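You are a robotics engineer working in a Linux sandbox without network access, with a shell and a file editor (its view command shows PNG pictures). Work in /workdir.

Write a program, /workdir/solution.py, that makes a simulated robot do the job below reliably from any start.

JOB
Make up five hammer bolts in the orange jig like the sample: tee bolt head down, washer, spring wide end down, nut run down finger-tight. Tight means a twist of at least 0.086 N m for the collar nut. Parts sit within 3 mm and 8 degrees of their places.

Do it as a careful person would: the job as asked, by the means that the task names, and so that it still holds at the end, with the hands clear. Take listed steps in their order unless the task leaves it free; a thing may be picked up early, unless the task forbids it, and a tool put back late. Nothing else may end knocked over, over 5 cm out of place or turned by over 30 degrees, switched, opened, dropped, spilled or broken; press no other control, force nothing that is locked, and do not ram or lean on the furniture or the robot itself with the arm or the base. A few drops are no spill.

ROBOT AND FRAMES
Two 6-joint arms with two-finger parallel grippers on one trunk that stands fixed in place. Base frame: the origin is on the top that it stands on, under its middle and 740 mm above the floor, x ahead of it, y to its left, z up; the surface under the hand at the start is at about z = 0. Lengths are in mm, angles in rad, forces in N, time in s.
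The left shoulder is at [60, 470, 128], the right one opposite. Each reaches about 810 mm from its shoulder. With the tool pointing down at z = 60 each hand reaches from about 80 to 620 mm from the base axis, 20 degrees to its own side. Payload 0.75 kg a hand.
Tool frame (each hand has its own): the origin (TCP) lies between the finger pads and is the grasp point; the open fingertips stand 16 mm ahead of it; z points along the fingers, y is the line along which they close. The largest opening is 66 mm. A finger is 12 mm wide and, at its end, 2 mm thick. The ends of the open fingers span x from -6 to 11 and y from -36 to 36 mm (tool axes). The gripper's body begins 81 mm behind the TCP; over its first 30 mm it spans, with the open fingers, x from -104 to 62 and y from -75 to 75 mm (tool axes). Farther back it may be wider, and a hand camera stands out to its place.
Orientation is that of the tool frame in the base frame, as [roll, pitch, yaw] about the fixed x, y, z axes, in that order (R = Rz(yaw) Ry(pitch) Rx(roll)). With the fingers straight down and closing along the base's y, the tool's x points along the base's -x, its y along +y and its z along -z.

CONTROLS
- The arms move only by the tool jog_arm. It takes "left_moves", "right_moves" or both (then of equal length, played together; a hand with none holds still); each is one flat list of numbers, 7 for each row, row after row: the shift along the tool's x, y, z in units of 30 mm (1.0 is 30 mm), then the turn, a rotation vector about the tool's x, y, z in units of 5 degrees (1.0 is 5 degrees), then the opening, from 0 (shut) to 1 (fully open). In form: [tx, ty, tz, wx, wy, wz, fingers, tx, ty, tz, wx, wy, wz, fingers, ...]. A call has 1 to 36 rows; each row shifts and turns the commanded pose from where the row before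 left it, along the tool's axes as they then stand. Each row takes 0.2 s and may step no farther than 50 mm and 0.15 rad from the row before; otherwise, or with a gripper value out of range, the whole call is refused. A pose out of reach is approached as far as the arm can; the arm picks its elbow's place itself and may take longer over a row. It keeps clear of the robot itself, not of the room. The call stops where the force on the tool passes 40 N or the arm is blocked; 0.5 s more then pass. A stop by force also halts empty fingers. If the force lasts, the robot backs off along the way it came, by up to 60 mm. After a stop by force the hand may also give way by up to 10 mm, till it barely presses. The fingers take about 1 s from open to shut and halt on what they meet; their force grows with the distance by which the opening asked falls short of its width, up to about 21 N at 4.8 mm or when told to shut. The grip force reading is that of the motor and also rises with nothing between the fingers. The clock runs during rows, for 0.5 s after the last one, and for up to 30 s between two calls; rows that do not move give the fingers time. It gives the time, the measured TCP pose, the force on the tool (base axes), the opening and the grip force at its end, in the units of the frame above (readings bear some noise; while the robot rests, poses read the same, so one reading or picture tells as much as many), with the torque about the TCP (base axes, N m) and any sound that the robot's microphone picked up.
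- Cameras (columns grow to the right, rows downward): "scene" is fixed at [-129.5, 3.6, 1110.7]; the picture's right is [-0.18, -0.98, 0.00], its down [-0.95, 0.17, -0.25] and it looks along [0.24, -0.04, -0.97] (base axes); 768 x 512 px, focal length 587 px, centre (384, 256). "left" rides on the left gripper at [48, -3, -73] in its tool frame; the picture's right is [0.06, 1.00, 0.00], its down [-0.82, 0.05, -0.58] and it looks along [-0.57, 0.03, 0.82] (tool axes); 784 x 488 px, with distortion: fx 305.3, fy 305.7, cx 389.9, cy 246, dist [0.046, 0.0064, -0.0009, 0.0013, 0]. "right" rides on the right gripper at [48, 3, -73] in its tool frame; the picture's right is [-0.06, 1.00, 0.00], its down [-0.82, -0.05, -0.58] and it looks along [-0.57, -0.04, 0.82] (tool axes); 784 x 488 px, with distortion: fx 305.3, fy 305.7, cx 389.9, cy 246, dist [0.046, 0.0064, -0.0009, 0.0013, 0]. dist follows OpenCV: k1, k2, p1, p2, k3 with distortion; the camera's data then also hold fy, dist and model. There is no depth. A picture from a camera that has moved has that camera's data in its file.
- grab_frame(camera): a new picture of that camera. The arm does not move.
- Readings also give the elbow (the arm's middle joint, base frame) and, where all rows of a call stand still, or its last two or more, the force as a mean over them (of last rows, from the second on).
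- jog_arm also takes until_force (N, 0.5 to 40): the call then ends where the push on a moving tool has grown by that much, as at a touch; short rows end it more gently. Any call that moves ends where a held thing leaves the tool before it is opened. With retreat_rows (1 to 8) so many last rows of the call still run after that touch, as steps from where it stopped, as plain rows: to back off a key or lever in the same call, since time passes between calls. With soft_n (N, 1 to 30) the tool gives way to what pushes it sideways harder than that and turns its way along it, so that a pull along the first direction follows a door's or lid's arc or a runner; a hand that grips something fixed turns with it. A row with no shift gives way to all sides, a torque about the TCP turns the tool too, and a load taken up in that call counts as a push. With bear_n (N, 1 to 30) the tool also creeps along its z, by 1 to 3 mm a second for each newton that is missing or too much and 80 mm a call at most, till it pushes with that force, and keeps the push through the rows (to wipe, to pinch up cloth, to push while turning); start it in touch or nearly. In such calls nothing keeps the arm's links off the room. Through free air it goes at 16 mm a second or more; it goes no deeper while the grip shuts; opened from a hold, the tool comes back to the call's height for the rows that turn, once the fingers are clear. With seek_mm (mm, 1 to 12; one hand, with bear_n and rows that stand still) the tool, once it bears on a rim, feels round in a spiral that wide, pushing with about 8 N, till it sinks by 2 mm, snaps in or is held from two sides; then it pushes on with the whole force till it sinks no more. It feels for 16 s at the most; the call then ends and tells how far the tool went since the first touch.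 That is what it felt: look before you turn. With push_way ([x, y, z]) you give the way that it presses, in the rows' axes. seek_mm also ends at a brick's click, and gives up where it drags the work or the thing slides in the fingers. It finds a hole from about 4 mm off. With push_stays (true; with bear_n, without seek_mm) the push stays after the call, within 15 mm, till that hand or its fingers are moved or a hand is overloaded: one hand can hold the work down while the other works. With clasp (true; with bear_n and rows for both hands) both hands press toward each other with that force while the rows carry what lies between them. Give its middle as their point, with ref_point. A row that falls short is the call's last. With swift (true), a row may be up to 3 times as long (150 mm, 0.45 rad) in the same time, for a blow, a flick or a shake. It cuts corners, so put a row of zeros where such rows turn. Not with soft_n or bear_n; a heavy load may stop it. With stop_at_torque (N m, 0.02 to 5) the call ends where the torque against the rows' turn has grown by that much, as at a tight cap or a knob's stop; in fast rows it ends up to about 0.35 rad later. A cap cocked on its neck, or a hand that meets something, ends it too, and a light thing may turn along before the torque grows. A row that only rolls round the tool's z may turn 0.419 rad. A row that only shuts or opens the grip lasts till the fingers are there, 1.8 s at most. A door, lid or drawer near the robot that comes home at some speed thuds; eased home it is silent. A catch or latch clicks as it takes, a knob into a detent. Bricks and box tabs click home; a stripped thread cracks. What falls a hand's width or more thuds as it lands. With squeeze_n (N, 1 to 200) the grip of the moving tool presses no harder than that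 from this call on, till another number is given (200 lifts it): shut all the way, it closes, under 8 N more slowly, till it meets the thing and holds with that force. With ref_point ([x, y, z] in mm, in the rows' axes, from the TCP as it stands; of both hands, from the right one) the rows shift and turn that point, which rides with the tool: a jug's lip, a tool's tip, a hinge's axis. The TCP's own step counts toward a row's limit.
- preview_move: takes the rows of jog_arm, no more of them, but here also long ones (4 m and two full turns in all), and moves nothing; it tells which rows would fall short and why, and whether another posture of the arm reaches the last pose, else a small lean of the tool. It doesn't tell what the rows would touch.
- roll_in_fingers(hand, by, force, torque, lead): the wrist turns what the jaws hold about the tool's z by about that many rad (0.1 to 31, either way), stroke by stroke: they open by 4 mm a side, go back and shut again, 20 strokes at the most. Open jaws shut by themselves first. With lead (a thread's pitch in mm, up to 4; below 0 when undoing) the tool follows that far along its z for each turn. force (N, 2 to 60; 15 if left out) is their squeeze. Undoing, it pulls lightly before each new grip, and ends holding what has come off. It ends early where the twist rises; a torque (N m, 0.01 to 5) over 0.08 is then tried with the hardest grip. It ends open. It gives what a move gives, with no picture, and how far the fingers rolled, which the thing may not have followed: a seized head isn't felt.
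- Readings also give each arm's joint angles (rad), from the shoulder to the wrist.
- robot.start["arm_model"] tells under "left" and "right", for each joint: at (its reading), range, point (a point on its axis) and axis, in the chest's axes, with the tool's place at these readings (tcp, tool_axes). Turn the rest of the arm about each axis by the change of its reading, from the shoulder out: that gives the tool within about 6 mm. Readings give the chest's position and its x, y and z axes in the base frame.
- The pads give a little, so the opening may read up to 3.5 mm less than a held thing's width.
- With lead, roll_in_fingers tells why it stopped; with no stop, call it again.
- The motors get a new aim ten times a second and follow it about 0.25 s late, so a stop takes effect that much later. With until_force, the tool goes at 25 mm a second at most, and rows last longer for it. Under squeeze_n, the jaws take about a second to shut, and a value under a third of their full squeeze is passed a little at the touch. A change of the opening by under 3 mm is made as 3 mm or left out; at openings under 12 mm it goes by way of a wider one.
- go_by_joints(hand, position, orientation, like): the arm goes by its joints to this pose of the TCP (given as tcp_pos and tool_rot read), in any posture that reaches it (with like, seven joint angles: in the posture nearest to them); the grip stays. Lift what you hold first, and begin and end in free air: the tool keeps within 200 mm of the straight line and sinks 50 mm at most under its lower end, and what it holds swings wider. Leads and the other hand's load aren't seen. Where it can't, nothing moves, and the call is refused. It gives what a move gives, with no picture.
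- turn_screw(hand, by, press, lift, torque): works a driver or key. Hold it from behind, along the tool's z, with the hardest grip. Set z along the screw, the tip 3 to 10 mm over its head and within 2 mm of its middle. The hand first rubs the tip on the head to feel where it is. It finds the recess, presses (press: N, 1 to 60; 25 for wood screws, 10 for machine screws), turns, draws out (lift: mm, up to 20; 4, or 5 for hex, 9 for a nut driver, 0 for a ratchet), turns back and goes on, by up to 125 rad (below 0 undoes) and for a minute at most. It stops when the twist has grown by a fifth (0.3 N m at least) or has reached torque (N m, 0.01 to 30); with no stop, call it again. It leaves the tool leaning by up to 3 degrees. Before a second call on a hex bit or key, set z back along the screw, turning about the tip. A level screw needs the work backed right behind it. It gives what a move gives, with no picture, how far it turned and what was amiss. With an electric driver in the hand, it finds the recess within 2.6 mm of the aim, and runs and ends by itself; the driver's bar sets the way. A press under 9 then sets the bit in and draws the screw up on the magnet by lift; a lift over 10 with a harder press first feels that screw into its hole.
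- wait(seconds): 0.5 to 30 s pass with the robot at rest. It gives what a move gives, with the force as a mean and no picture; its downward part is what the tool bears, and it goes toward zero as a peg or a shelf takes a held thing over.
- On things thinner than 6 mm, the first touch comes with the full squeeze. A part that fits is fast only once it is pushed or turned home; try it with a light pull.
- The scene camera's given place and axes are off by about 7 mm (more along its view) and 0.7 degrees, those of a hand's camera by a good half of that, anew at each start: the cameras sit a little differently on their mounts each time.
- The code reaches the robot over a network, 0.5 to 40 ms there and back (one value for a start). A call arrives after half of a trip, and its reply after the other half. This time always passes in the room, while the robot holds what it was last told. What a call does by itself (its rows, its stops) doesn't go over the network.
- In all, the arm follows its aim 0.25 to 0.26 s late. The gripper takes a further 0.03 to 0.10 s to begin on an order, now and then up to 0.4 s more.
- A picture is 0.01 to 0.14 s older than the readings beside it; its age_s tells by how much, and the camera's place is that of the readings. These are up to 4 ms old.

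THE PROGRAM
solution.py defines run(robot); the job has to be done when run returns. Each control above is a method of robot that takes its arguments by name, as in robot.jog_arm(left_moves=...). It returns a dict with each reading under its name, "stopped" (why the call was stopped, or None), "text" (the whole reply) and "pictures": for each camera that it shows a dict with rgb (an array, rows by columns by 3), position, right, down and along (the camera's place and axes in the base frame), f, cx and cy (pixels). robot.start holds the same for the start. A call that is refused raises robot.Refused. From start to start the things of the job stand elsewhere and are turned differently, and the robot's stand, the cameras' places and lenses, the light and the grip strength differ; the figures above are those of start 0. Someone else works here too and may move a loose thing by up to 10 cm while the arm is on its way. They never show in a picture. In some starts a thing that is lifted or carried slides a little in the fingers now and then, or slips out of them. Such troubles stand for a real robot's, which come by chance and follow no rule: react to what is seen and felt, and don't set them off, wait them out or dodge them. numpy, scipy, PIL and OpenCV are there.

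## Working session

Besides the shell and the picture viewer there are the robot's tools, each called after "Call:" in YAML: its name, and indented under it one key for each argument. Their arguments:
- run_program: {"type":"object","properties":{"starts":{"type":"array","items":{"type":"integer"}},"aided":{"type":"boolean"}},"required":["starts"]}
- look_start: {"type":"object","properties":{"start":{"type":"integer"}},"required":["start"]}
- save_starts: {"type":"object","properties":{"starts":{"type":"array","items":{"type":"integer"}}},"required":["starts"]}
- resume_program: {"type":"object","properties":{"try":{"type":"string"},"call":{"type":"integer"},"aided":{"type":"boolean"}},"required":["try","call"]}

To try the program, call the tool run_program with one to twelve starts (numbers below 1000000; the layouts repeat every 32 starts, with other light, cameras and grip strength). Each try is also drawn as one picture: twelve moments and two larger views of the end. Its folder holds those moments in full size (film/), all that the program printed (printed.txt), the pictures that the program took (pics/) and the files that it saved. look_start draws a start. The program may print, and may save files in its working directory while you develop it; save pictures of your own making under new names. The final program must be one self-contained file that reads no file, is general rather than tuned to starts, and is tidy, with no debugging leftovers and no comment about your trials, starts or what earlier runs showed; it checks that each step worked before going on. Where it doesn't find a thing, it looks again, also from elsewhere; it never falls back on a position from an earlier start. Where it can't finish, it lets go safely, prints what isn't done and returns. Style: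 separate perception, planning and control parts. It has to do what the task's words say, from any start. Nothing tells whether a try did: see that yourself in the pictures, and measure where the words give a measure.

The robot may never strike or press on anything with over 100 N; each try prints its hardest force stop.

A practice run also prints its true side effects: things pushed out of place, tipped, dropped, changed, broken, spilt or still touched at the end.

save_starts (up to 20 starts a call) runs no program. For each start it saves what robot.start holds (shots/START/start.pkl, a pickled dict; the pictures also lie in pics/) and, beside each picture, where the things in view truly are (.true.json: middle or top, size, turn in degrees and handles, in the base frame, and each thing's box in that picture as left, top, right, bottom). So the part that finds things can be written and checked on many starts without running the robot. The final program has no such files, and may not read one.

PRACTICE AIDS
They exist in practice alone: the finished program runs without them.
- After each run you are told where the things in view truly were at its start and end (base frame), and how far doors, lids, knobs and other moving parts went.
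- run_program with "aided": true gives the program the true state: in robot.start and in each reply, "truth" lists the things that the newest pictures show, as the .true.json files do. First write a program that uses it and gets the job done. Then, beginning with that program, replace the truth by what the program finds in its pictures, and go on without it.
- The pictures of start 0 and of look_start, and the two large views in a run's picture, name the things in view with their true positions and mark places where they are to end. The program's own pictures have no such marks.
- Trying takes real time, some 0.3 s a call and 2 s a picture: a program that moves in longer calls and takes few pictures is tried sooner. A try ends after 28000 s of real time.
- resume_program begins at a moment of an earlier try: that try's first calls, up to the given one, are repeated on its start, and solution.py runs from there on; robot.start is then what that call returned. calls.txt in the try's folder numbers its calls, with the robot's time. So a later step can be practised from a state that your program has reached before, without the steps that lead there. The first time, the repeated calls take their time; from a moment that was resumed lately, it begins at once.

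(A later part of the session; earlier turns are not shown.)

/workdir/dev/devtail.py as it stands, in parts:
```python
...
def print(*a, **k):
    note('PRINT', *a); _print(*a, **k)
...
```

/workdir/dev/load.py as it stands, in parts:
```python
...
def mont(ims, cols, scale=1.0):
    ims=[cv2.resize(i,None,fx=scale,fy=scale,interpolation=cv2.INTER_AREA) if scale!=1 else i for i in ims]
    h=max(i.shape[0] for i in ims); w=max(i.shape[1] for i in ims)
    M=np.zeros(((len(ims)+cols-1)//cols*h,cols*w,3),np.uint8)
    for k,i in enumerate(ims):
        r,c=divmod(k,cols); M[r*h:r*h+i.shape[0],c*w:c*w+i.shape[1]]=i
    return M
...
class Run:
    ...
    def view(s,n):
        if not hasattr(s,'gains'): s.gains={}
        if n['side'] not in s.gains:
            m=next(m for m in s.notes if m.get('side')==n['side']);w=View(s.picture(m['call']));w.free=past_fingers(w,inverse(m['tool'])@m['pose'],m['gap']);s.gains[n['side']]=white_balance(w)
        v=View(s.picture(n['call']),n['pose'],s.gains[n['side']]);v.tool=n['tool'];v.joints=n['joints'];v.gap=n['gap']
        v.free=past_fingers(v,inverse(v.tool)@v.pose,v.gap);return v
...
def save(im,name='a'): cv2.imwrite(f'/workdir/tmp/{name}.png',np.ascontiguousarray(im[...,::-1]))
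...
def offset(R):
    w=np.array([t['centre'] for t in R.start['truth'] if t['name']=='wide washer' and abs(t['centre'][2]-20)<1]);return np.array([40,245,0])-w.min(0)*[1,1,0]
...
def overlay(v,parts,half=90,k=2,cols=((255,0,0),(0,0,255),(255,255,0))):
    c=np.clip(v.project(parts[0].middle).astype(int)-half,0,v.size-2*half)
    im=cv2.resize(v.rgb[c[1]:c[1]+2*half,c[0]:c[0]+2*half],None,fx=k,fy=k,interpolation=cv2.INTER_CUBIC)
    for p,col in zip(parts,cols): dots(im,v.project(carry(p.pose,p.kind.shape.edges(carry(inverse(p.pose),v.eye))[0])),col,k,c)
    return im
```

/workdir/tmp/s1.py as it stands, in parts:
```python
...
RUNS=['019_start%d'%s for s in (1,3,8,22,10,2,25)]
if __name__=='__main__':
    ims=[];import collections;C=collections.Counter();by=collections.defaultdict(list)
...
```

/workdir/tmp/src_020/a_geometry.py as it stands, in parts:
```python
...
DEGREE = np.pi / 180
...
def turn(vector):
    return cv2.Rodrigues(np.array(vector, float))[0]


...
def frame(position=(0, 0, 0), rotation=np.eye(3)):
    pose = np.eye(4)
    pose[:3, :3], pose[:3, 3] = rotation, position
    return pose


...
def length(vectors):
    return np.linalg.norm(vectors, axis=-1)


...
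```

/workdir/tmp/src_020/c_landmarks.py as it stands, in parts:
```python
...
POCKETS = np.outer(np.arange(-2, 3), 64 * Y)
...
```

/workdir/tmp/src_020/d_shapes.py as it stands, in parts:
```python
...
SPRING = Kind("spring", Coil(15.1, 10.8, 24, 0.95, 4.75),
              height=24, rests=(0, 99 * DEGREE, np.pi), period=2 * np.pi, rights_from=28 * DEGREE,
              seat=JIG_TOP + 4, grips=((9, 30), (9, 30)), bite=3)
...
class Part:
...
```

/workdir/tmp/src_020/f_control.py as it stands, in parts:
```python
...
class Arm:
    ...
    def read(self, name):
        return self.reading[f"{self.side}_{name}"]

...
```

Call:
run_program:
  starts: [18,31,11,23,19,5,9,13,14,30,20,8]
  aided: true

```text
start 18: the program ran to its end; ended at 35 s after 29 calls; force stops 0; side effects: none; picture: runs/020_start18/film.png
truly, at the start (base frame, mm): tee bolt middle [165.0, 345.0, 32.0], turned -90.0 degrees; wide washer middle [300.0, 345.0, 20.0], turned -90.0 degrees; cone spring middle [32.0, -226.0, 12.0], turned -55.0 degrees; tee bolt middle [165.0, 285.0, 32.0], turned -90.0 degrees; wide washer middle [300.0, 285.0, 20.0], turned -90.0 degrees; cone spring middle [144.0, -299.0, 12.0], turned -31.0 degrees; tee bolt middle [204.0, 140.0, 26.0], turned -142.0 degrees; wide washer middle [300.0, 225.0, 20.0], turned -90.0 degrees; cone spring middle [52.0, -336.0, 12.0], turned 50.0 degrees; tee bolt middle [64.0, 257.0, 26.0], turned 118.0 degrees; wide washer middle [360.0, 315.0, 20.0], turned -90.0 degrees; cone spring middle [116.0, -229.0, 12.0], turned 129.0 degrees; tee bolt middle [225.0, 255.0, 32.0], turned -90.0 degrees; wide washer middle [360.0, 255.0, 20.0], turned -90.0 degrees; collar nut middle [283.0, -225.0, 7.0],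 turned 108.0 degrees; collar nut middle [285.0, -317.0, 7.0], turned 138.0 degrees
truly, at the end (base frame, mm): tee bolt middle [165.0, 345.0, 32.0], turned -90.0 degrees; wide washer middle [300.0, 345.0, 20.0], turned -90.0 degrees; cone spring middle [32.0, -226.0, 12.0], turned -55.0 degrees; tee bolt middle [165.0, 285.0, 32.0], turned -90.0 degrees; wide washer middle [300.0, 285.0, 20.0], turned -90.0 degrees; cone spring middle [144.0, -299.0, 12.0], turned -31.0 degrees; tee bolt middle [204.0, 140.0, 26.0], turned -142.0 degrees; wide washer middle [300.0, 225.0, 20.0], turned -90.0 degrees; cone spring middle [52.0, -336.0, 12.0], turned 50.0 degrees; tee bolt middle [64.0, 257.0, 26.0], turned 118.0 degrees; wide washer middle [360.0, 315.0, 20.0], turned -90.0 degrees; cone spring middle [116.0, -229.0, 12.0], turned 129.0 degrees; tee bolt middle [225.0, 255.0, 32.0], turned -90.0 degrees; wide washer middle [360.0, 255.0, 20.0], turned -90.0 degrees; cone spring middle [136.0, -360.0, 12.0], turned 177.0 degrees; collar nut middle [283.0, -225.0, 7.0], turned 108.0 degrees
Giving up: the jig was not found.
Not done: pocket 1 lacks its bolt, washer, spring, nut.
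Not done: pocket 2 lacks its bolt, washer, spring, nut.
Not done: pocket 3 lacks its bolt, washer, spring, nut.
Not done: pocket 4 lacks its bolt, washer, spring, nut.
Not done: pocket 5 lacks its bolt, washer, spring, nut.
calls 29 cpu 7 wall 35

start 31: the program ran to its end; ended at 1868 s after 1177 calls; force stops 0; side effects: none; picture: runs/020_start31/film.png
truly, at the start (base frame, mm): tee bolt middle [215.0, 345.0, 32.0], turned -90.0 degrees; wide washer middle [350.0, 345.0, 20.0], turned -90.0 degrees; cone spring middle [216.0, -225.0, 12.0], turned -72.0 degrees; tee bolt middle [215.0, 285.0, 32.0], turned -90.0 degrees; wide washer middle [350.0, 285.0, 20.0], turned -90.0 degrees; cone spring middle [172.0, -284.0, 12.0], turned -12.0 degrees; tee bolt middle [134.0, 141.0, 26.0], turned 160.0 degrees; wide washer middle [350.0, 225.0, 20.0], turned -90.0 degrees; cone spring middle [133.0, -357.0, 12.0], turned 73.0 degrees; tee bolt middle [59.0, 289.0, 26.0], turned 56.0 degrees; wide washer middle [410.0, 315.0, 20.0], turned -90.0 degrees; cone spring middle [301.0, -244.0, 12.0], turned 130.0 degrees; tee bolt middle [275.0, 255.0, 32.0], turned -90.0 degrees; wide washer middle [410.0, 255.0, 20.0], turned -90.0 degrees; cone spring middle [296.0, -343.0, 12.0], turned -165.0 degrees; collar nut middle [476.0, -202.0, 7.0], turned -65.0 degrees
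truly, at the end (base frame, mm): tee bolt middle [310.0, -20.0, 40.0], turned -93.0 degrees; wide washer middle [310.0, -19.0, 27.0], turned -132.0 degrees; cone spring middle [312.0, -19.0, 40.0], turned -82.0 degrees; tee bolt middle [310.0, 108.0, 40.0], turned -93.0 degrees; wide washer middle [309.0, 107.0, 27.0], turned -115.0 degrees; cone spring middle [307.0, -149.0, 40.0], turned 2.0 degrees; tee bolt middle [310.0, 44.0, 40.0], turned 87.0 degrees; wide washer middle [309.0, 43.0, 27.0], turned -119.0 degrees; cone spring middle [308.0, 106.0, 40.0], turned 138.0 degrees; tee bolt middle [310.0, -148.0, 40.0], turned 88.0 degrees; wide washer middle [310.0, -149.0, 27.0], turned -174.0 degrees; cone spring middle [310.0, -83.0, 40.0], turned 146.0 degrees; tee bolt middle [310.0, -84.0, 40.0], turned -92.0 degrees; wide washer middle [311.0, -84.0, 27.0], turned -123.0 degrees; cone spring middle [309.0, 44.0, 40.0], turned -124.0 degrees; collar nut middle [310.0, -20.0, 58.0], turned -14.0 degrees
All five hammer bolts are made up.
calls 1177 cpu 196 wall 1441

start 11: the program ran to its end; ended at 1972 s after 1524 calls; force stops 0; side effects: none; picture: runs/020_start11/film.png
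truly, at the start (base frame, mm): tee bolt middle [115.0, 345.0, 32.0], turned -90.0 degrees; wide washer middle [250.0, 345.0, 20.0], turned -90.0 degrees; cone spring middle [90.0, -258.0, 12.0], turned -64.0 degrees; tee bolt middle [115.0, 285.0, 32.0], turned -90.0 degrees; wide washer middle [250.0, 285.0, 20.0], turned -90.0 degrees; cone spring middle [115.0, -320.0, 12.0], turned -20.0 degrees; tee bolt middle [115.0, 225.0, 32.0], turned -90.0 degrees; wide washer middle [250.0, 225.0, 20.0], turned -90.0 degrees; cone spring middle [202.0, -429.0, 12.0], turned 44.0 degrees; tee bolt middle [175.0, 315.0, 32.0], turned -90.0 degrees; wide washer middle [310.0, 315.0, 20.0], turned -90.0 degrees; cone spring middle [241.0, -328.0, 12.0], turned 131.0 degrees; tee bolt middle [175.0, 255.0, 32.0], turned -90.0 degrees; wide washer middle [310.0, 255.0, 20.0], turned -90.0 degrees; cone spring middle [173.0, -335.0, 12.0], turned 170.0 degrees; collar nut middle [164.0, -226.0, 7.0], turned 69.0 degrees
truly, at the end (base frame, mm): tee bolt middle [210.0, -148.0, 40.0], turned 88.0 degrees; wide washer middle [210.0, 44.0, 27.0], turned -89.0 degrees; cone spring middle [208.0, -150.0, 40.0], turned -95.0 degrees; tee bolt middle [210.0, -84.0, 40.0], turned 87.0 degrees; wide washer middle [211.0, 108.0, 27.0], turned -67.0 degrees; cone spring middle [210.0, -84.0, 40.0], turned -37.0 degrees; tee bolt middle [210.0, 45.0, 40.0], turned -92.0 degrees; wide washer middle [211.0, -20.0, 27.0], turned -170.0 degrees; cone spring middle [211.0, 106.0, 40.0], turned -143.0 degrees; tee bolt middle [210.0, -21.0, 40.0], turned -93.0 degrees; wide washer middle [209.0, -148.0, 27.0], turned 43.0 degrees; cone spring middle [211.0, 44.0, 40.0], turned 147.0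 degrees; tee bolt middle [210.0, 108.0, 40.0], turned -93.0 degrees; wide washer middle [210.0, -84.0, 27.0], turned -20.0 degrees; cone spring middle [210.0, -20.0, 40.0], turned -177.0 degrees; collar nut middle [210.0, -84.0, 58.0], turned 43.0 degrees
Setback: the washer does not come over its place.
All five hammer bolts are made up.
calls 1524 cpu 188 wall 1483

start 23: the program ran to its end; ended at 1799 s after 1216 calls; force stops 0; side effects: none; picture: runs/020_start23/film.png
truly, at the start (base frame, mm): tee bolt middle [98.0, 338.0, 26.0], turned 45.0 degrees; wide washer middle [300.0, 395.0, 20.0], turned -90.0 degrees; cone spring middle [170.0, -106.0, 12.0], turned -88.0 degrees; tee bolt middle [165.0, 335.0, 32.0], turned -90.0 degrees; wide washer middle [300.0, 335.0, 20.0], turned -90.0 degrees; cone spring middle [78.0, -260.0, 12.0], turned -56.0 degrees; tee bolt middle [165.0, 275.0, 32.0], turned -90.0 degrees; wide washer middle [300.0, 275.0, 20.0], turned -90.0 degrees; cone spring middle [105.0, -330.0, 12.0], turned 45.0 degrees; tee bolt middle [225.0, 365.0, 32.0], turned -90.0 degrees; wide washer middle [360.0, 365.0, 20.0], turned -90.0 degrees; cone spring middle [197.0, -224.0, 12.0], turned 149.0 degrees; tee bolt middle [225.0, 305.0, 32.0], turned -90.0 degrees; wide washer middle [360.0, 305.0, 20.0], turned -90.0 degrees; cone spring middle [273.0, -321.0, 12.0], turned 175.0 degrees; collar nut middle [297.0, -210.0, 7.0], turned -6.0 degrees
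truly, at the end (base frame, mm): tee bolt middle [260.0, -34.0, 40.0], turned 88.0 degrees; wide washer middle [260.0, -34.0, 27.0], turned -80.0 degrees; cone spring middle [260.0, 159.0, 40.0], turned -68.0 degrees; tee bolt middle [260.0, -98.0, 40.0], turned -92.0 degrees; wide washer middle [260.0, 159.0, 27.0], turned -67.0 degrees; cone spring middle [260.0, -100.0, 40.0], turned -97.0 degrees; tee bolt middle [260.0, 159.0, 40.0], turned -92.0 degrees; wide washer middle [260.0, 94.0, 27.0], turned -138.0 degrees; cone spring middle [260.0, -36.0, 40.0], turned 27.0 degrees; tee bolt middle [260.0, 94.0, 40.0], turned -93.0 degrees; wide washer middle [261.0, 30.0, 27.0], turned -73.0 degrees; cone spring middle [263.0, 30.0, 40.0], turned 148.0 degrees; tee bolt middle [260.0, 31.0, 40.0], turned -91.0 degrees; wide washer middle [260.0, -98.0, 27.0], turned -147.0 degrees; cone spring middle [261.0, 94.0, 40.0], turned -168.0 degrees; collar nut middle [260.0, 159.0, 58.0], turned 43.0 degrees
All five hammer bolts are made up.
calls 1216 cpu 204 wall 1424

start 19: the program ran to its end; ended at 38 s after 29 calls; force stops 0; side effects: none; picture: runs/020_start19/film.png
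truly, at the start (base frame, mm): tee bolt middle [215.0, 345.0, 32.0], turned -90.0 degrees; wide washer middle [350.0, 345.0, 20.0], turned -90.0 degrees; cone spring middle [146.0, -275.0, 12.0], turned -98.0 degrees; tee bolt middle [215.0, 285.0, 32.0], turned -90.0 degrees; wide washer middle [350.0, 285.0, 20.0], turned -90.0 degrees; cone spring middle [334.0, -357.0, 12.0], turned -10.0 degrees; tee bolt middle [87.0, 147.0, 26.0], turned 113.0 degrees; wide washer middle [350.0, 225.0, 20.0], turned -90.0 degrees; cone spring middle [109.0, -341.0, 12.0], turned 26.0 degrees; tee bolt middle [275.0, 315.0, 32.0], turned -90.0 degrees; wide washer middle [410.0, 315.0, 20.0], turned -90.0 degrees; cone spring middle [344.0, -292.0, 12.0], turned 152.0 degrees; tee bolt middle [275.0, 255.0, 32.0], turned -90.0 degrees; wide washer middle [410.0, 255.0, 20.0], turned -90.0 degrees; cone spring middle [283.0, -269.0, 12.0], turned 168.0 degrees; collar nut middle [463.0, -182.0, 7.0], turned 80.0 degrees
truly, at the end (base frame, mm): tee bolt middle [215.0, 345.0, 32.0], turned -90.0 degrees; wide washer middle [350.0, 345.0, 20.0], turned -90.0 degrees; cone spring middle [146.0, -275.0, 12.0], turned -98.0 degrees; tee bolt middle [215.0, 285.0, 32.0], turned -90.0 degrees; wide washer middle [350.0, 285.0, 20.0], turned -90.0 degrees; cone spring middle [334.0, -357.0, 12.0], turned -10.0 degrees; tee bolt middle [87.0, 147.0, 26.0], turned 113.0 degrees; wide washer middle [350.0, 225.0, 20.0], turned -90.0 degrees; cone spring middle [109.0, -341.0, 12.0], turned 26.0 degrees; tee bolt middle [275.0, 315.0, 32.0], turned -90.0 degrees; wide washer middle [410.0, 315.0, 20.0], turned -90.0 degrees; cone spring middle [344.0, -292.0, 12.0], turned 152.0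 degrees; tee bolt middle [275.0, 255.0, 32.0], turned -90.0 degrees; wide washer middle [410.0, 255.0, 20.0], turned -90.0 degrees; cone spring middle [283.0, -269.0, 12.0], turned 168.0 degrees; collar nut middle [463.0, -182.0, 7.0], turned 80.0 degrees
Giving up: the jig was not found.
Not done: pocket 1 lacks its bolt, washer, spring, nut.
Not done: pocket 2 lacks its bolt, washer, spring, nut.
Not done: pocket 3 lacks its bolt, washer, spring, nut.
Not done: pocket 4 lacks its bolt, washer, spring, nut.
Not done: pocket 5 lacks its bolt, washer, spring, nut.
calls 29 cpu 6 wall 35

start 5: the program ran to its end; ended at 705 s after 306 calls; force stops 8, the hardest at 64 N; side effects: none; picture: runs/020_start5/film.png
truly, at the start (base frame, mm): tee bolt middle [165.0, 345.0, 32.0], turned -90.0 degrees; wide washer middle [300.0, 345.0, 20.0], turned -90.0 degrees; cone spring middle [91.0, -128.0, 12.0], turned -59.0 degrees; tee bolt middle [165.0, 285.0, 32.0], turned -90.0 degrees; wide washer middle [300.0, 285.0, 20.0], turned -90.0 degrees; cone spring middle [65.0, -323.0, 12.0], turned -22.0 degrees; tee bolt middle [-12.0, 145.0, 26.0], turned 14.0 degrees; wide washer middle [300.0, 225.0, 20.0], turned -90.0 degrees; cone spring middle [163.0, -376.0, 12.0], turned 64.0 degrees; tee bolt middle [-22.0, 284.0, 26.0], turned -76.0 degrees; wide washer middle [360.0, 315.0, 20.0], turned -90.0 degrees; cone spring middle [211.0, -264.0, 12.0], turned 149.0 degrees; tee bolt middle [225.0, 255.0, 32.0], turned -90.0 degrees; wide washer middle [360.0, 255.0, 20.0], turned -90.0 degrees; cone spring middle [232.0, -344.0, 12.0], turned 170.0 degrees; collar nut middle [301.0, -240.0, 7.0], turned 123.0 degrees
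truly, at the end (base frame, mm): tee bolt middle [260.0, -85.0, 40.0], turned -91.0 degrees; wide washer middle [300.0, 345.0, 20.0], turned -90.0 degrees; cone spring middle [91.0, -128.0, 12.0], turned -59.0 degrees; tee bolt middle [260.0, 44.0, 40.0], turned -90.0 degrees; wide washer middle [300.0, 285.0, 20.0], turned -90.0 degrees; cone spring middle [65.0, -323.0, 12.0], turned -22.0 degrees; tee bolt middle [314.0, 25.0, 6.0], turned 51.0 degrees; wide washer middle [300.0, 225.0, 20.0], turned -90.0 degrees; cone spring middle [163.0, -376.0, 12.0], turned 64.0 degrees; tee bolt middle [260.0, 108.0, 40.0], turned -88.0 degrees; wide washer middle [360.0, 315.0, 20.0], turned -90.0 degrees; cone spring middle [211.0, -264.0, 12.0], turned 149.0 degrees; tee bolt middle [260.0, -20.0, 40.0], turned -91.0 degrees; wide washer middle [360.0, 255.0, 20.0], turned -90.0 degrees; cone spring middle [232.0, -344.0, 12.0], turned 170.0 degrees; collar nut middle [301.0, -240.0, 7.0], turned 123.0 degrees
Setback: the bolt does not go down.
Setback: a bolt slipped out of the fingers.
Setback: a bolt is not where it was seen.
Setback: the left arm was stopped on its way.
Setback: the left arm was stopped on its way.
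Setback: the left arm was stopped on its way.
Setback: the left arm was stopped on its way.
Giving up: dev: too many setbacks.
Not done: pocket 1 lacks its bolt, washer, spring, nut.
Not done: pocket 2 lacks its washer, spring, nut.
Not done: pocket 3 lacks its washer, spring, nut.
Not done: pocket 4 lacks its washer, spring, nut.
Not done: pocket 5 lacks its washer, spring, nut.
calls 306 cpu 190 wall 881

start 9: the program ran to its end; ended at 1847 s after 1103 calls; force stops 0; side effects: none; picture: runs/020_start9/film.png
truly, at the start (base frame, mm): tee bolt middle [188.0, 406.0, 26.0], turned -15.0 degrees; wide washer middle [350.0, 345.0, 20.0], turned -90.0 degrees; cone spring middle [125.0, -155.0, 12.0], turned -61.0 degrees; tee bolt middle [215.0, 285.0, 32.0], turned -90.0 degrees; wide washer middle [350.0, 285.0, 20.0], turned -90.0 degrees; cone spring middle [137.0, -334.0, 12.0], turned -37.0 degrees; tee bolt middle [215.0, 225.0, 32.0], turned -90.0 degrees; wide washer middle [350.0, 225.0, 20.0], turned -90.0 degrees; cone spring middle [257.0, -425.0, 12.0], turned 26.0 degrees; tee bolt middle [275.0, 315.0, 32.0], turned -90.0 degrees; wide washer middle [410.0, 315.0, 20.0], turned -90.0 degrees; cone spring middle [197.0, -224.0, 12.0], turned 124.0 degrees; tee bolt middle [275.0, 255.0, 32.0], turned -90.0 degrees; wide washer middle [410.0, 255.0, 20.0], turned -90.0 degrees; cone spring middle [323.0, -314.0, 12.0], turned -143.0 degrees; collar nut middle [373.0, -198.0, 7.0], turned -168.0 degrees
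truly, at the end (base frame, mm): tee bolt middle [310.0, -20.0, 40.0], turned 88.0 degrees; wide washer middle [310.0, -20.0, 27.0], turned -139.0 degrees; cone spring middle [308.0, -23.0, 40.0], turned -77.0 degrees; tee bolt middle [310.0, 44.0, 40.0], turned -93.0 degrees; wide washer middle [310.0, 108.0, 27.0], turned -127.0 degrees; cone spring middle [310.0, -84.0, 40.0], turned -47.0 degrees; tee bolt middle [310.0, 108.0, 40.0], turned -93.0 degrees; wide washer middle [310.0, 44.0, 27.0], turned -108.0 degrees; cone spring middle [310.0, 44.0, 40.0], turned 72.0 degrees; tee bolt middle [310.0, -84.0, 40.0], turned -92.0 degrees; wide washer middle [310.0, -84.0, 27.0], turned -137.0 degrees; cone spring middle [309.0, -147.0, 40.0], turned 115.0 degrees; tee bolt middle [310.0, -148.0, 40.0], turned -93.0 degrees; wide washer middle [311.0, -147.0, 27.0], turned -93.0 degrees; cone spring middle [311.0, 109.0, 40.0], turned -91.0 degrees; collar nut middle [310.0, 44.0, 58.0], turned -74.0 degrees
All five hammer bolts are made up.
calls 1103 cpu 193 wall 1401

start 13: the program ran to its end; ended at 1854 s after 1024 calls; force stops 0; side effects: none; picture: runs/020_start13/film.png
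truly, at the start (base frame, mm): tee bolt middle [215.0, 445.0, 32.0], turned -90.0 degrees; wide washer middle [350.0, 445.0, 20.0], turned -90.0 degrees; cone spring middle [102.0, -48.0, 12.0], turned -89.0 degrees; tee bolt middle [215.0, 385.0, 32.0], turned -90.0 degrees; wide washer middle [350.0, 385.0, 20.0], turned -90.0 degrees; cone spring middle [156.0, -171.0, 12.0], turned -11.0 degrees; tee bolt middle [215.0, 325.0, 32.0], turned -90.0 degrees; wide washer middle [350.0, 325.0, 20.0], turned -90.0 degrees; cone spring middle [127.0, -252.0, 12.0], turned 34.0 degrees; tee bolt middle [275.0, 415.0, 32.0], turned -90.0 degrees; wide washer middle [410.0, 415.0, 20.0], turned -90.0 degrees; cone spring middle [386.0, -118.0, 12.0], turned 99.0 degrees; tee bolt middle [30.0, 222.0, 26.0], turned 31.0 degrees; wide washer middle [410.0, 355.0, 20.0], turned -90.0 degrees; cone spring middle [274.0, -222.0, 12.0], turned -141.0 degrees; collar nut middle [206.0, -84.0, 7.0], turned 111.0 degrees
truly, at the end (base frame, mm): tee bolt middle [310.0, 16.0, 40.0], turned -92.0 degrees; wide washer middle [309.0, -49.0, 27.0], turned 171.0 degrees; cone spring middle [309.0, 208.0, 40.0], turned -108.0 degrees; tee bolt middle [310.0, 144.0, 40.0], turned -93.0 degrees; wide washer middle [310.0, 208.0, 27.0], turned -137.0 degrees; cone spring middle [310.0, 17.0, 40.0], turned -30.0 degrees; tee bolt middle [310.0, 208.0, 40.0], turned -92.0 degrees; wide washer middle [310.0, 144.0, 27.0], turned -136.0 degrees; cone spring middle [309.0, -49.0, 40.0], turned 20.0 degrees; tee bolt middle [310.0, 80.0, 40.0], turned -92.0 degrees; wide washer middle [309.0, 16.0, 27.0], turned -160.0 degrees; cone spring middle [310.0, 146.0, 40.0], turned 152.0 degrees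; tee bolt middle [310.0, -48.0, 40.0], turned -92.0 degrees; wide washer middle [310.0, 81.0, 27.0], turned -138.0 degrees; cone spring middle [310.0, 80.0, 40.0], turned -105.0 degrees; collar nut middle [310.0, -48.0, 58.0], turned 104.0 degrees
Setback: no washer is in sight and in reach.
All five hammer bolts are made up.
calls 1024 cpu 250 wall 1501

start 14: the program ran to its end; ended at 2268 s after 1589 calls; force stops 0; side effects: none; picture: runs/020_start14/film.png
truly, at the start (base frame, mm): tee bolt middle [62.0, 264.0, 26.0], turned 80.0 degrees; wide washer middle [350.0, 345.0, 20.0], turned -90.0 degrees; cone spring middle [151.0, -149.0, 12.0], turned -127.0 degrees; tee bolt middle [215.0, 285.0, 32.0], turned -90.0 degrees; wide washer middle [350.0, 285.0, 20.0], turned -90.0 degrees; cone spring middle [341.0, -237.0, 12.0], turned 9.0 degrees; tee bolt middle [215.0, 225.0, 32.0], turned -90.0 degrees; wide washer middle [350.0, 225.0, 20.0], turned -90.0 degrees; cone spring middle [126.0, -260.0, 12.0], turned 78.0 degrees; tee bolt middle [275.0, 315.0, 32.0], turned -90.0 degrees; wide washer middle [410.0, 315.0, 20.0], turned -90.0 degrees; cone spring middle [236.0, -245.0, 12.0], turned 97.0 degrees; tee bolt middle [9.0, 134.0, 26.0], turned -116.0 degrees; wide washer middle [410.0, 255.0, 20.0], turned -90.0 degrees; cone spring middle [333.0, -400.0, 12.0], turned -171.0 degrees; collar nut middle [422.0, -128.0, 7.0], turned 92.0 degrees
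truly, at the end (base frame, mm): tee bolt middle [310.0, 44.0, 40.0], turned 87.0 degrees; wide washer middle [312.0, -147.0, 27.0], turned 176.0 degrees; cone spring middle [312.0, -19.0, 40.0], turned -140.0 degrees; tee bolt middle [310.0, -84.0, 40.0], turned 87.0 degrees; wide washer middle [309.0, -20.0, 27.0], turned -130.0 degrees; cone spring middle [311.0, 44.0, 40.0], turned 21.0 degrees; tee bolt middle [310.0, 109.0, 40.0], turned -93.0 degrees; wide washer middle [310.0, 44.0, 27.0], turned -109.0 degrees; cone spring middle [312.0, -148.0, 40.0], turned 68.0 degrees; tee bolt middle [310.0, -20.0, 40.0], turned -93.0 degrees; wide washer middle [311.0, 109.0, 27.0], turned -120.0 degrees; cone spring middle [310.0, -84.0, 40.0], turned 102.0 degrees; tee bolt middle [310.0, -148.0, 40.0], turned 87.0 degrees; wide washer middle [310.0, -84.0, 27.0], turned -137.0 degrees; cone spring middle [311.0, 108.0, 40.0], turned -98.0 degrees; collar nut middle [310.0, -20.0, 58.0], turned 48.0 degrees
Setback: a bolt slipped out of the fingers.
Setback: the spring has gone from between the fingers.
Setback: the hand does not come round the nut.
All five hammer bolts are made up.
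calls 1589 cpu 295 wall 1725

start 30: the program ran to its end; ended at 1998 s after 1103 calls; force stops 0; side effects: none; picture: runs/020_start30/film.png
truly, at the start (base frame, mm): tee bolt middle [215.0, 445.0, 32.0], turned -90.0 degrees; wide washer middle [350.0, 445.0, 20.0], turned -90.0 degrees; cone spring middle [122.0, -27.0, 12.0], turned -77.0 degrees; tee bolt middle [215.0, 385.0, 32.0], turned -90.0 degrees; wide washer middle [350.0, 385.0, 20.0], turned -90.0 degrees; cone spring middle [348.0, -257.0, 12.0], turned -42.0 degrees; tee bolt middle [215.0, 325.0, 32.0], turned -90.0 degrees; wide washer middle [350.0, 325.0, 20.0], turned -90.0 degrees; cone spring middle [77.0, -250.0, 12.0], turned 73.0 degrees; tee bolt middle [275.0, 415.0, 32.0], turned -90.0 degrees; wide washer middle [410.0, 415.0, 20.0], turned -90.0 degrees; cone spring middle [260.0, -172.0, 12.0], turned 85.0 degrees; tee bolt middle [275.0, 355.0, 32.0], turned -90.0 degrees; wide washer middle [410.0, 355.0, 20.0], turned -90.0 degrees; cone spring middle [270.0, -237.0, 12.0], turned 173.0 degrees; collar nut middle [342.0, -155.0, 7.0], turned 73.0 degrees
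truly, at the end (base frame, mm): tee bolt middle [310.0, 16.0, 40.0], turned -92.0 degrees; wide washer middle [309.0, 15.0, 27.0], turned -146.0 degrees; cone spring middle [310.0, 211.0, 40.0], turned -59.0 degrees; wide washer middle [311.0, 209.0, 27.0], turned -149.0 degrees; cone spring middle [310.0, 144.0, 40.0], turned 12.0 degrees; tee bolt middle [310.0, 80.0, 40.0], turned -93.0 degrees; wide washer middle [310.0, 144.0, 27.0], turned -138.0 degrees; tee bolt middle [310.0, 208.0, 40.0], turned -93.0 degrees; cone spring middle [312.0, 14.0, 40.0], turned 86.0 degrees; tee bolt middle [310.0, 144.0, 40.0], turned -93.0 degrees; wide washer middle [310.0, 79.0, 27.0], turned -138.0 degrees; cone spring middle [310.0, 79.0, 40.0], turned -139.0 degrees; collar nut middle [310.0, 208.0, 58.0], turned 104.0 degrees; collar nut middle [310.0, 16.0, 58.0], turned 107.0 degrees; collar nut middle [310.0, -48.0, 58.0], turned 103.0 degrees; collar nut middle [310.0, 144.0, 58.0], turned 167.0 degrees
Setback: the bolt does not go down.
Setback: no washer is in sight and in reach.
All five hammer bolts are made up.
calls 1103 cpu 277 wall 1607

start 20: the program ran to its end; ended at 1091 s after 574 calls; force stops 0; side effects: hb washer4 is still touched; picture: runs/020_start20/film.png
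truly, at the start (base frame, mm): wide washer middle [350.0, 345.0, 20.0], turned -90.0 degrees; wide washer middle [350.0, 285.0, 20.0], turned -90.0 degrees; cone spring middle [234.0, -208.0, 12.0], turned -33.0 degrees; tee bolt middle [85.0, 191.0, 26.0], turned -9.0 degrees; wide washer middle [350.0, 225.0, 20.0], turned -90.0 degrees; cone spring middle [187.0, -391.0, 12.0], turned 64.0 degrees; tee bolt middle [275.0, 315.0, 32.0], turned -90.0 degrees; wide washer middle [410.0, 315.0, 20.0], turned -90.0 degrees; cone spring middle [253.0, -276.0, 12.0], turned 88.0 degrees; tee bolt middle [275.0, 255.0, 32.0], turned -90.0 degrees; wide washer middle [410.0, 255.0, 20.0], turned -90.0 degrees; cone spring middle [361.0, -341.0, 12.0], turned 165.0 degrees; collar nut middle [414.0, -182.0, 7.0], turned -73.0 degrees; collar nut middle [437.0, -234.0, 7.0], turned 101.0 degrees; collar nut middle [435.0, -283.0, 7.0], turned 11.0 degrees; collar nut middle [587.0, -152.0, 7.0], turned -19.0 degrees
truly, at the end (base frame, mm): tee bolt middle [309.0, 45.0, 40.0], turned -90.0 degrees; wide washer middle [309.0, 45.0, 27.0], turned -120.0 degrees; cone spring middle [122.0, -149.0, 12.0], turned -82.0 degrees; tee bolt middle [310.0, -20.0, 40.0], turned -90.0 degrees; wide washer middle [309.0, 108.0, 27.0], turned -123.0 degrees; cone spring middle [234.0, -208.0, 12.0], turned -33.0 degrees; tee bolt middle [309.0, 108.0, 40.0], turned 89.0 degrees; cone spring middle [187.0, -391.0, 12.0], turned 64.0 degrees; tee bolt middle [309.0, -147.0, 40.0], turned 90.0 degrees; wide washer middle [311.0, -21.0, 27.0], turned -165.0 degrees; cone spring middle [253.0, -276.0, 12.0], turned 88.0 degrees; tee bolt middle [310.0, -83.0, 40.0], turned -90.0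 degrees; wide washer middle [308.0, -81.0, 60.0], turned -164.0 degrees; cone spring middle [361.0, -341.0, 12.0], turned 165.0 degrees; collar nut middle [414.0, -182.0, 7.0], turned -73.0 degrees; collar nut middle [437.0, -234.0, 7.0], turned 101.0 degrees
Setback: the bolt does not come over its place.
Setback: the washer does not come over its place.
Setback: the washer does not come over its place.
Setback: the washer does not come over its place.
Setback: the washer does not come over its place.
Setback: the washer does not come over its place.
Setback: the washer does not come over its place.
Giving up: dev: too many setbacks.
Not done: pocket 1 lacks its washer, spring, nut.
Not done: pocket 2 lacks its washer, spring, nut.
Not done: pocket 3 lacks its spring, nut.
Not done: pocket 4 lacks its spring, nut.
Not done: pocket 5 lacks its spring, nut.
calls 574 cpu 160 wall 1023

start 8: the program ran to its end; ended at 2378 s after 1721 calls; force stops 0; side effects: none; picture: runs/020_start8/film.png
truly, at the start (base frame, mm): tee bolt middle [215.0, 345.0, 32.0], turned -90.0 degrees; wide washer middle [350.0, 345.0, 20.0], turned -90.0 degrees; cone spring middle [140.0, -175.0, 12.0], turned -77.0 degrees; tee bolt middle [215.0, 285.0, 32.0], turned -90.0 degrees; wide washer middle [350.0, 285.0, 20.0], turned -90.0 degrees; cone spring middle [145.0, -243.0, 12.0], turned -7.0 degrees; tee bolt middle [215.0, 225.0, 32.0], turned -90.0 degrees; wide washer middle [350.0, 225.0, 20.0], turned -90.0 degrees; tee bolt middle [57.0, 339.0, 26.0], turned 48.0 degrees; wide washer middle [410.0, 315.0, 20.0], turned -90.0 degrees; cone spring middle [337.0, -250.0, 12.0], turned 87.0 degrees; tee bolt middle [87.0, 182.0, 26.0], turned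 -71.0 degrees; wide washer middle [410.0, 255.0, 20.0], turned -90.0 degrees; cone spring middle [397.0, -260.0, 12.0], turned -156.0 degrees; collar nut middle [381.0, -164.0, 7.0], turned 73.0 degrees; collar nut middle [431.0, -320.0, 7.0], turned 97.0 degrees
truly, at the end (base frame, mm): wide washer middle [310.0, -20.0, 27.0], turned -123.0 degrees; tee bolt middle [310.0, -84.0, 40.0], turned 87.0 degrees; wide washer middle [308.0, 107.0, 27.0], turned -151.0 degrees; cone spring middle [310.0, -148.0, 40.0], turned -32.0 degrees; tee bolt middle [310.0, 44.0, 40.0], turned -92.0 degrees; wide washer middle [312.0, -82.0, 27.0], turned -140.0 degrees; cone spring middle [310.0, -84.0, 40.0], turned 56.0 degrees; tee bolt middle [310.0, -148.0, 40.0], turned 87.0 degrees; wide washer middle [310.0, 43.0, 27.0], turned -122.0 degrees; cone spring middle [310.0, 43.0, 40.0], turned 117.0 degrees; tee bolt middle [310.0, 109.0, 40.0], turned -92.0 degrees; wide washer middle [310.0, -148.0, 27.0], turned 179.0 degrees; cone spring middle [308.0, 108.0, 40.0], turned -110.0 degrees; collar nut middle [310.0, 44.0, 58.0], turned 104.0 degrees; collar nut middle [310.0, -84.0, 58.0], turned 108.0 degrees; collar nut middle [310.0, 109.0, 58.0], turned 105.0 degrees
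Setback: the washer does not come over its place.
Setback: the washer does not come over its place.
Setback: the washer does not come over its place.
Setback: the washer does not come over its place.
Setback: the washer does not go down.
Setback: the fingers did not close on the washer.
Setback: the washer has gone from between the fingers.
All five hammer bolts are made up.
calls 1721 cpu 314 wall 1819
```

```bash
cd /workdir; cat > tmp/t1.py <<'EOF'
exec(open('/workdir/dev/load.py').read())
import sys
for r in sys.argv[1:]:
    R=Run(r);off=offset(R);print(r)
    if 0: print(R.notes[-1]['truth'][0])
    for i,pk in enumerate(POCKETS):
        last=None;out=[]
        for n in R.notes:
            for t in n['truth'] or []:
                c=np.array(t['centre'])+off-pk
                if 'spring' in t['name'] and length(c[:2])<8 and c[2]<42:
                    if last is None or length(c[:2]-last)>0.45:
                        out.append(f"{n['call']}{n['tag'] or ''}({c[0]:.1f},{c[1]:.1f})t{t['tilt']:.0f}");last=c[:2]
        print(' ',i,*out)
EOF
python3 tmp/t1.py 020_start31 020_start9 020_start23 020_start30 020_start11; python3 - <<'EOF'
exec(open('/workdir/dev/load.py').read())
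R=Run('020_start31');print([t for t in R.notes[-1]['truth'] if 'spring' in t['name']][:1])
EOF
```

```text
020_start31
  0 460seated(-1.0,-1.0)t0 612pressed(-1.0,0.0)t0 646turned(-3.0,0.0)t0 652turned(-3.0,-2.0)t0 660turned(-2.0,0.0)t0 677turned(-3.0,-1.0)t0
  1 483seated(0.0,0.0)t0 693pressed(0.0,1.0)t0 695turned(1.0,1.0)t0 707turned(0.0,0.0)t0 723turned(0.0,1.0)t0 731turned(1.0,-1.0)t0 738turned(0.0,0.0)t0 764turned(0.0,1.0)t0
  2 504seated(1.0,-1.0)t0 511seated(2.0,1.0)t0 788turned(2.0,2.0)t0 806turned(2.0,0.0)t0 818turned(2.0,1.0)t0 832turned(2.0,0.0)t0 850turned(2.0,1.0)t0
  3 530seated(0.0,1.0)t0 1093pressed(0.0,0.0)t0 1103turned(1.0,0.0)t0 1112turned(1.0,1.0)t0 1120turned(0.0,2.0)t0 1127turned(0.0,0.0)t0 1137turned(0.0,1.0)t0 1143turned(-1.0,0.0)t0
  4 597seated(0.0,0.0)t0 952pressed(-1.0,1.0)t1 962turned(-1.0,0.0)t0 977turned(0.0,3.0)t0 988turned(0.0,1.0)t0 996turned(-1.0,-2.0)t0 1002turned(-2.0,-2.0)t0 1009turned(-2.0,-3.0)t0 1021turned(-2.0,-2.0)t0
020_start9
  0 333seated(-1.0,0.0)t0 658turned(0.0,0.0)t0 664turned(-1.0,0.0)t0 673turned(-1.0,1.0)t0 680turned(-1.0,0.0)t0 696turned(-1.0,-1.0)t0 702turned(-1.0,0.0)t0 709turned(-1.0,1.0)t0
  1 442seated(-1.0,-1.0)t0 450seated(0.0,1.0)t0 754turned(0.0,2.0)t0 761turned(1.0,1.0)t0 770turned(-1.0,-1.0)t0 777turned(0.0,0.0)t0 784turned(0.0,1.0)t0 791turned(0.0,0.0)t0
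  2 467seated(-1.0,0.0)t0 826pressed(-2.0,0.0)t0 828turned(-1.0,1.0)t0 837turned(-1.0,0.0)t0 850turned(-1.0,1.0)t0 858turned(-1.0,-1.0)t0 867turned(-1.0,-3.0)t0 873turned(-2.0,-3.0)t0 879turned(-2.0,-2.0)t0 889turned(-2.0,-3.0)t0
  3 599seated(0.0,0.0)t0 1028pressed(-3.0,2.0)t0 1038turned(-2.0,1.0)t0 1048turned(-2.0,0.0)t0 1054turned(-1.0,1.0)t0 1059turned(0.0,0.0)t0 1067turned(0.0,-1.0)t0 1073turned(0.0,0.0)t0
  4 637seated(0.0,0.0)t0 927pressed(0.0,1.0)t0 935turned(1.0,1.0)t0 946turned(1.0,0.0)t0 951turned(0.0,0.0)t0 957turned(0.0,1.0)t0 968turned(1.0,0.0)t0 975turned(1.0,1.0)t0
020_start23
  0 464seated(0.0,-1.0)t0 470seated(1.0,2.0)t0 476seated(0.0,0.0)t0 751pressed(-1.0,-1.0)t0 753turned(0.0,-1.0)t0 763turned(0.0,0.0)t0 778turned(0.0,-1.0)t0 785turned(1.0,-1.0)t0 792turned(0.0,0.0)t0 798turned(0.0,-2.0)t0 804turned(0.0,-1.0)t0 813turned(0.0,-2.0)t0
  1 519seated(-2.0,-1.0)t0 836pressed(-2.0,-2.0)t0 838turned(-2.0,-1.0)t0 845turned(-1.0,-1.0)t0 855turned(-1.0,0.0)t0 861turned(-1.0,-2.0)t0 868turned(0.0,-2.0)t0 876turned(0.0,-3.0)t0 885turned(0.0,-2.0)t0 891turned(0.0,-3.0)t0 905turned(0.0,-2.0)t0
  2 539seated(0.0,0.0)t0 547seated(1.0,1.0)t0 924turned(1.0,0.0)t0 932turned(2.0,0.0)t0 942turned(2.0,1.0)t0 958turned(2.0,0.0)t0 966turned(3.0,1.0)t0 972turned(2.0,0.0)t0 980turned(2.0,-1.0)t0 995turned(3.0,0.0)t0
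  3 709seated(-2.0,0.0)t0 1146turned(-1.0,-1.0)t0 1155turned(-2.0,-1.0)t0 1162turned(-2.0,0.0)t0 1169turned(0.0,-1.0)t0 1175turned(0.0,0.0)t0 1188turned(1.0,0.0)t0
  4 731seated(0.0,0.0)t0 1038turned(0.0,-1.0)t0 1060turned(0.0,0.0)t0 1091turned(0.0,1.0)t0
020_start30
  0 494seated(0.0,-1.0)t0 625pressed(-1.0,-2.0)t1 627turned(0.0,-2.0)t0 639turned(0.0,-1.0)t0 655turned(-1.0,-1.0)t0 668turned(-2.0,-1.0)t0 675turned(-1.0,-3.0)t0 683turned(-1.0,-2.0)t0
  1 516seated(-1.0,0.0)t0 522seated(2.0,2.0)t0 713pressed(2.0,0.0)t0 721turned(2.0,1.0)t0 737turned(3.0,1.0)t0 743turned(3.0,-2.0)t0 753turned(2.0,-3.0)t0 759turned(2.0,-2.0)t0
  2 544seated(0.0,1.0)t0 1023pressed(-1.0,1.0)t0 1032turned(0.0,0.0)t0 1047turned(-1.0,0.0)t0 1054turned(0.0,1.0)t0 1061turned(0.0,0.0)t0 1069turned(0.0,-1.0)t0
  3 610seated(0.0,0.0)t0 915pressed(0.0,1.0)t0 936turned(0.0,0.0)t0 942turned(-1.0,1.0)t0 949turned(0.0,0.0)t0 955turned(-1.0,1.0)t0 969turned(0.0,0.0)t0
  4 566seated(1.0,0.0)t0 824pressed(0.0,2.0)t1 826turned(0.0,3.0)t0 834turned(0.0,2.0)t0 840turned(-1.0,1.0)t0 846turned(0.0,1.0)t0 858turned(0.0,2.0)t0 871turned(0.0,3.0)t0
020_start11
  0 576seated(0.0,0.0)t0 1051pressed(-2.0,-1.0)t0 1061turned(-1.0,-1.0)t0 1069turned(-1.0,0.0)t0 1075turned(-1.0,-1.0)t0 1082turned(-2.0,-2.0)t0 1091turned(-1.0,-2.0)t0 1105turned(-2.0,-2.0)t0
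  1 680seated(-1.0,-1.0)t0 689seated(0.0,1.0)t0 1132pressed(-1.0,1.0)t0 1141turned(0.0,0.0)t0 1158turned(0.0,-1.0)t0 1165turned(0.0,0.0)t0 1172turned(1.0,-1.0)t0 1178turned(0.0,0.0)t0
  2 813seated(0.0,1.0)t0 1211pressed(-1.0,1.0)t0 1219turned(-1.0,2.0)t0 1229turned(0.0,1.0)t0 1244turned(0.0,2.0)t0 1264turned(1.0,0.0)t0 1270turned(0.0,1.0)t0 1280turned(0.0,0.0)t0
  3 941seated(0.0,1.0)t0 1299pressed(-1.0,1.0)t0 1301turned(0.0,1.0)t0 1338turned(0.0,0.0)t0 1348turned(0.0,-1.0)t0 1356turned(1.0,-1.0)t0 1370turned(1.0,0.0)t0
  4 1035seated(0.0,0.0)t0 1449turned(1.0,-1.0)t0 1457turned(0.0,0.0)t0 1464turned(0.0,-1.0)t0 1481turned(1.0,-1.0)t0 1489turned(1.0,0.0)t0 1498turned(1.0,-2.0)t0
[{'name': 'cone spring', 'centre': [312.0, -19.0, 40.0], 'size': [32.0, 32.0, 24.0], 'yaw': -82.0, 'tilt': 0, 'foot_top_z': [28.0, 52.0]}]
```

```bash
cd /workdir && cat > tmp/t2.py <<'EOF'
exec(open('/workdir/dev/load.py').read())
def turned_samples(runs,every=1,tag='turned'):
    k=0
    for r in runs:
        R=Run(r);off=offset(R)
        for n in R.notes:
            if n['tag']==tag:
                i=np.argmin(length(POCKETS[:,:2]-n['tool'][:2,3]))
                T={}
                for t in n['truth'] or []:
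                    c=np.array(t['centre'])+off-POCKETS[i]
                    if length(c[:2])<8: T[t['name'].split()[-1]]=(c,t['yaw'],t['tilt'])
                if 'spring' in T:
                    k+=1
                    if k%every==0: yield r,R,n,i,T
GOOD=['020_start%d'%s for s in (31,11,23,9,13,14,30,8)]
if __name__=='__main__':
    ims=[]
    for r,R,n,i,T in turned_samples(GOOD,23):
        v=R.view(n);c,yaw,_=T['spring']
        p=Part(SPRING,frame(POCKETS[i]+[c[0],c[1],SPRING.seat],turn(yaw*DEGREE*Z)))
        im=overlay(v,[p],half=80,k=2,cols=());cv2.putText(im,f'{c[:2]}',(5,20),0,.6,(255,255,0),2);ims.append(im)
    save(mont(ims[:15],5))
EOF
python3 tmp/t2.py
```

```text
(no output)
```

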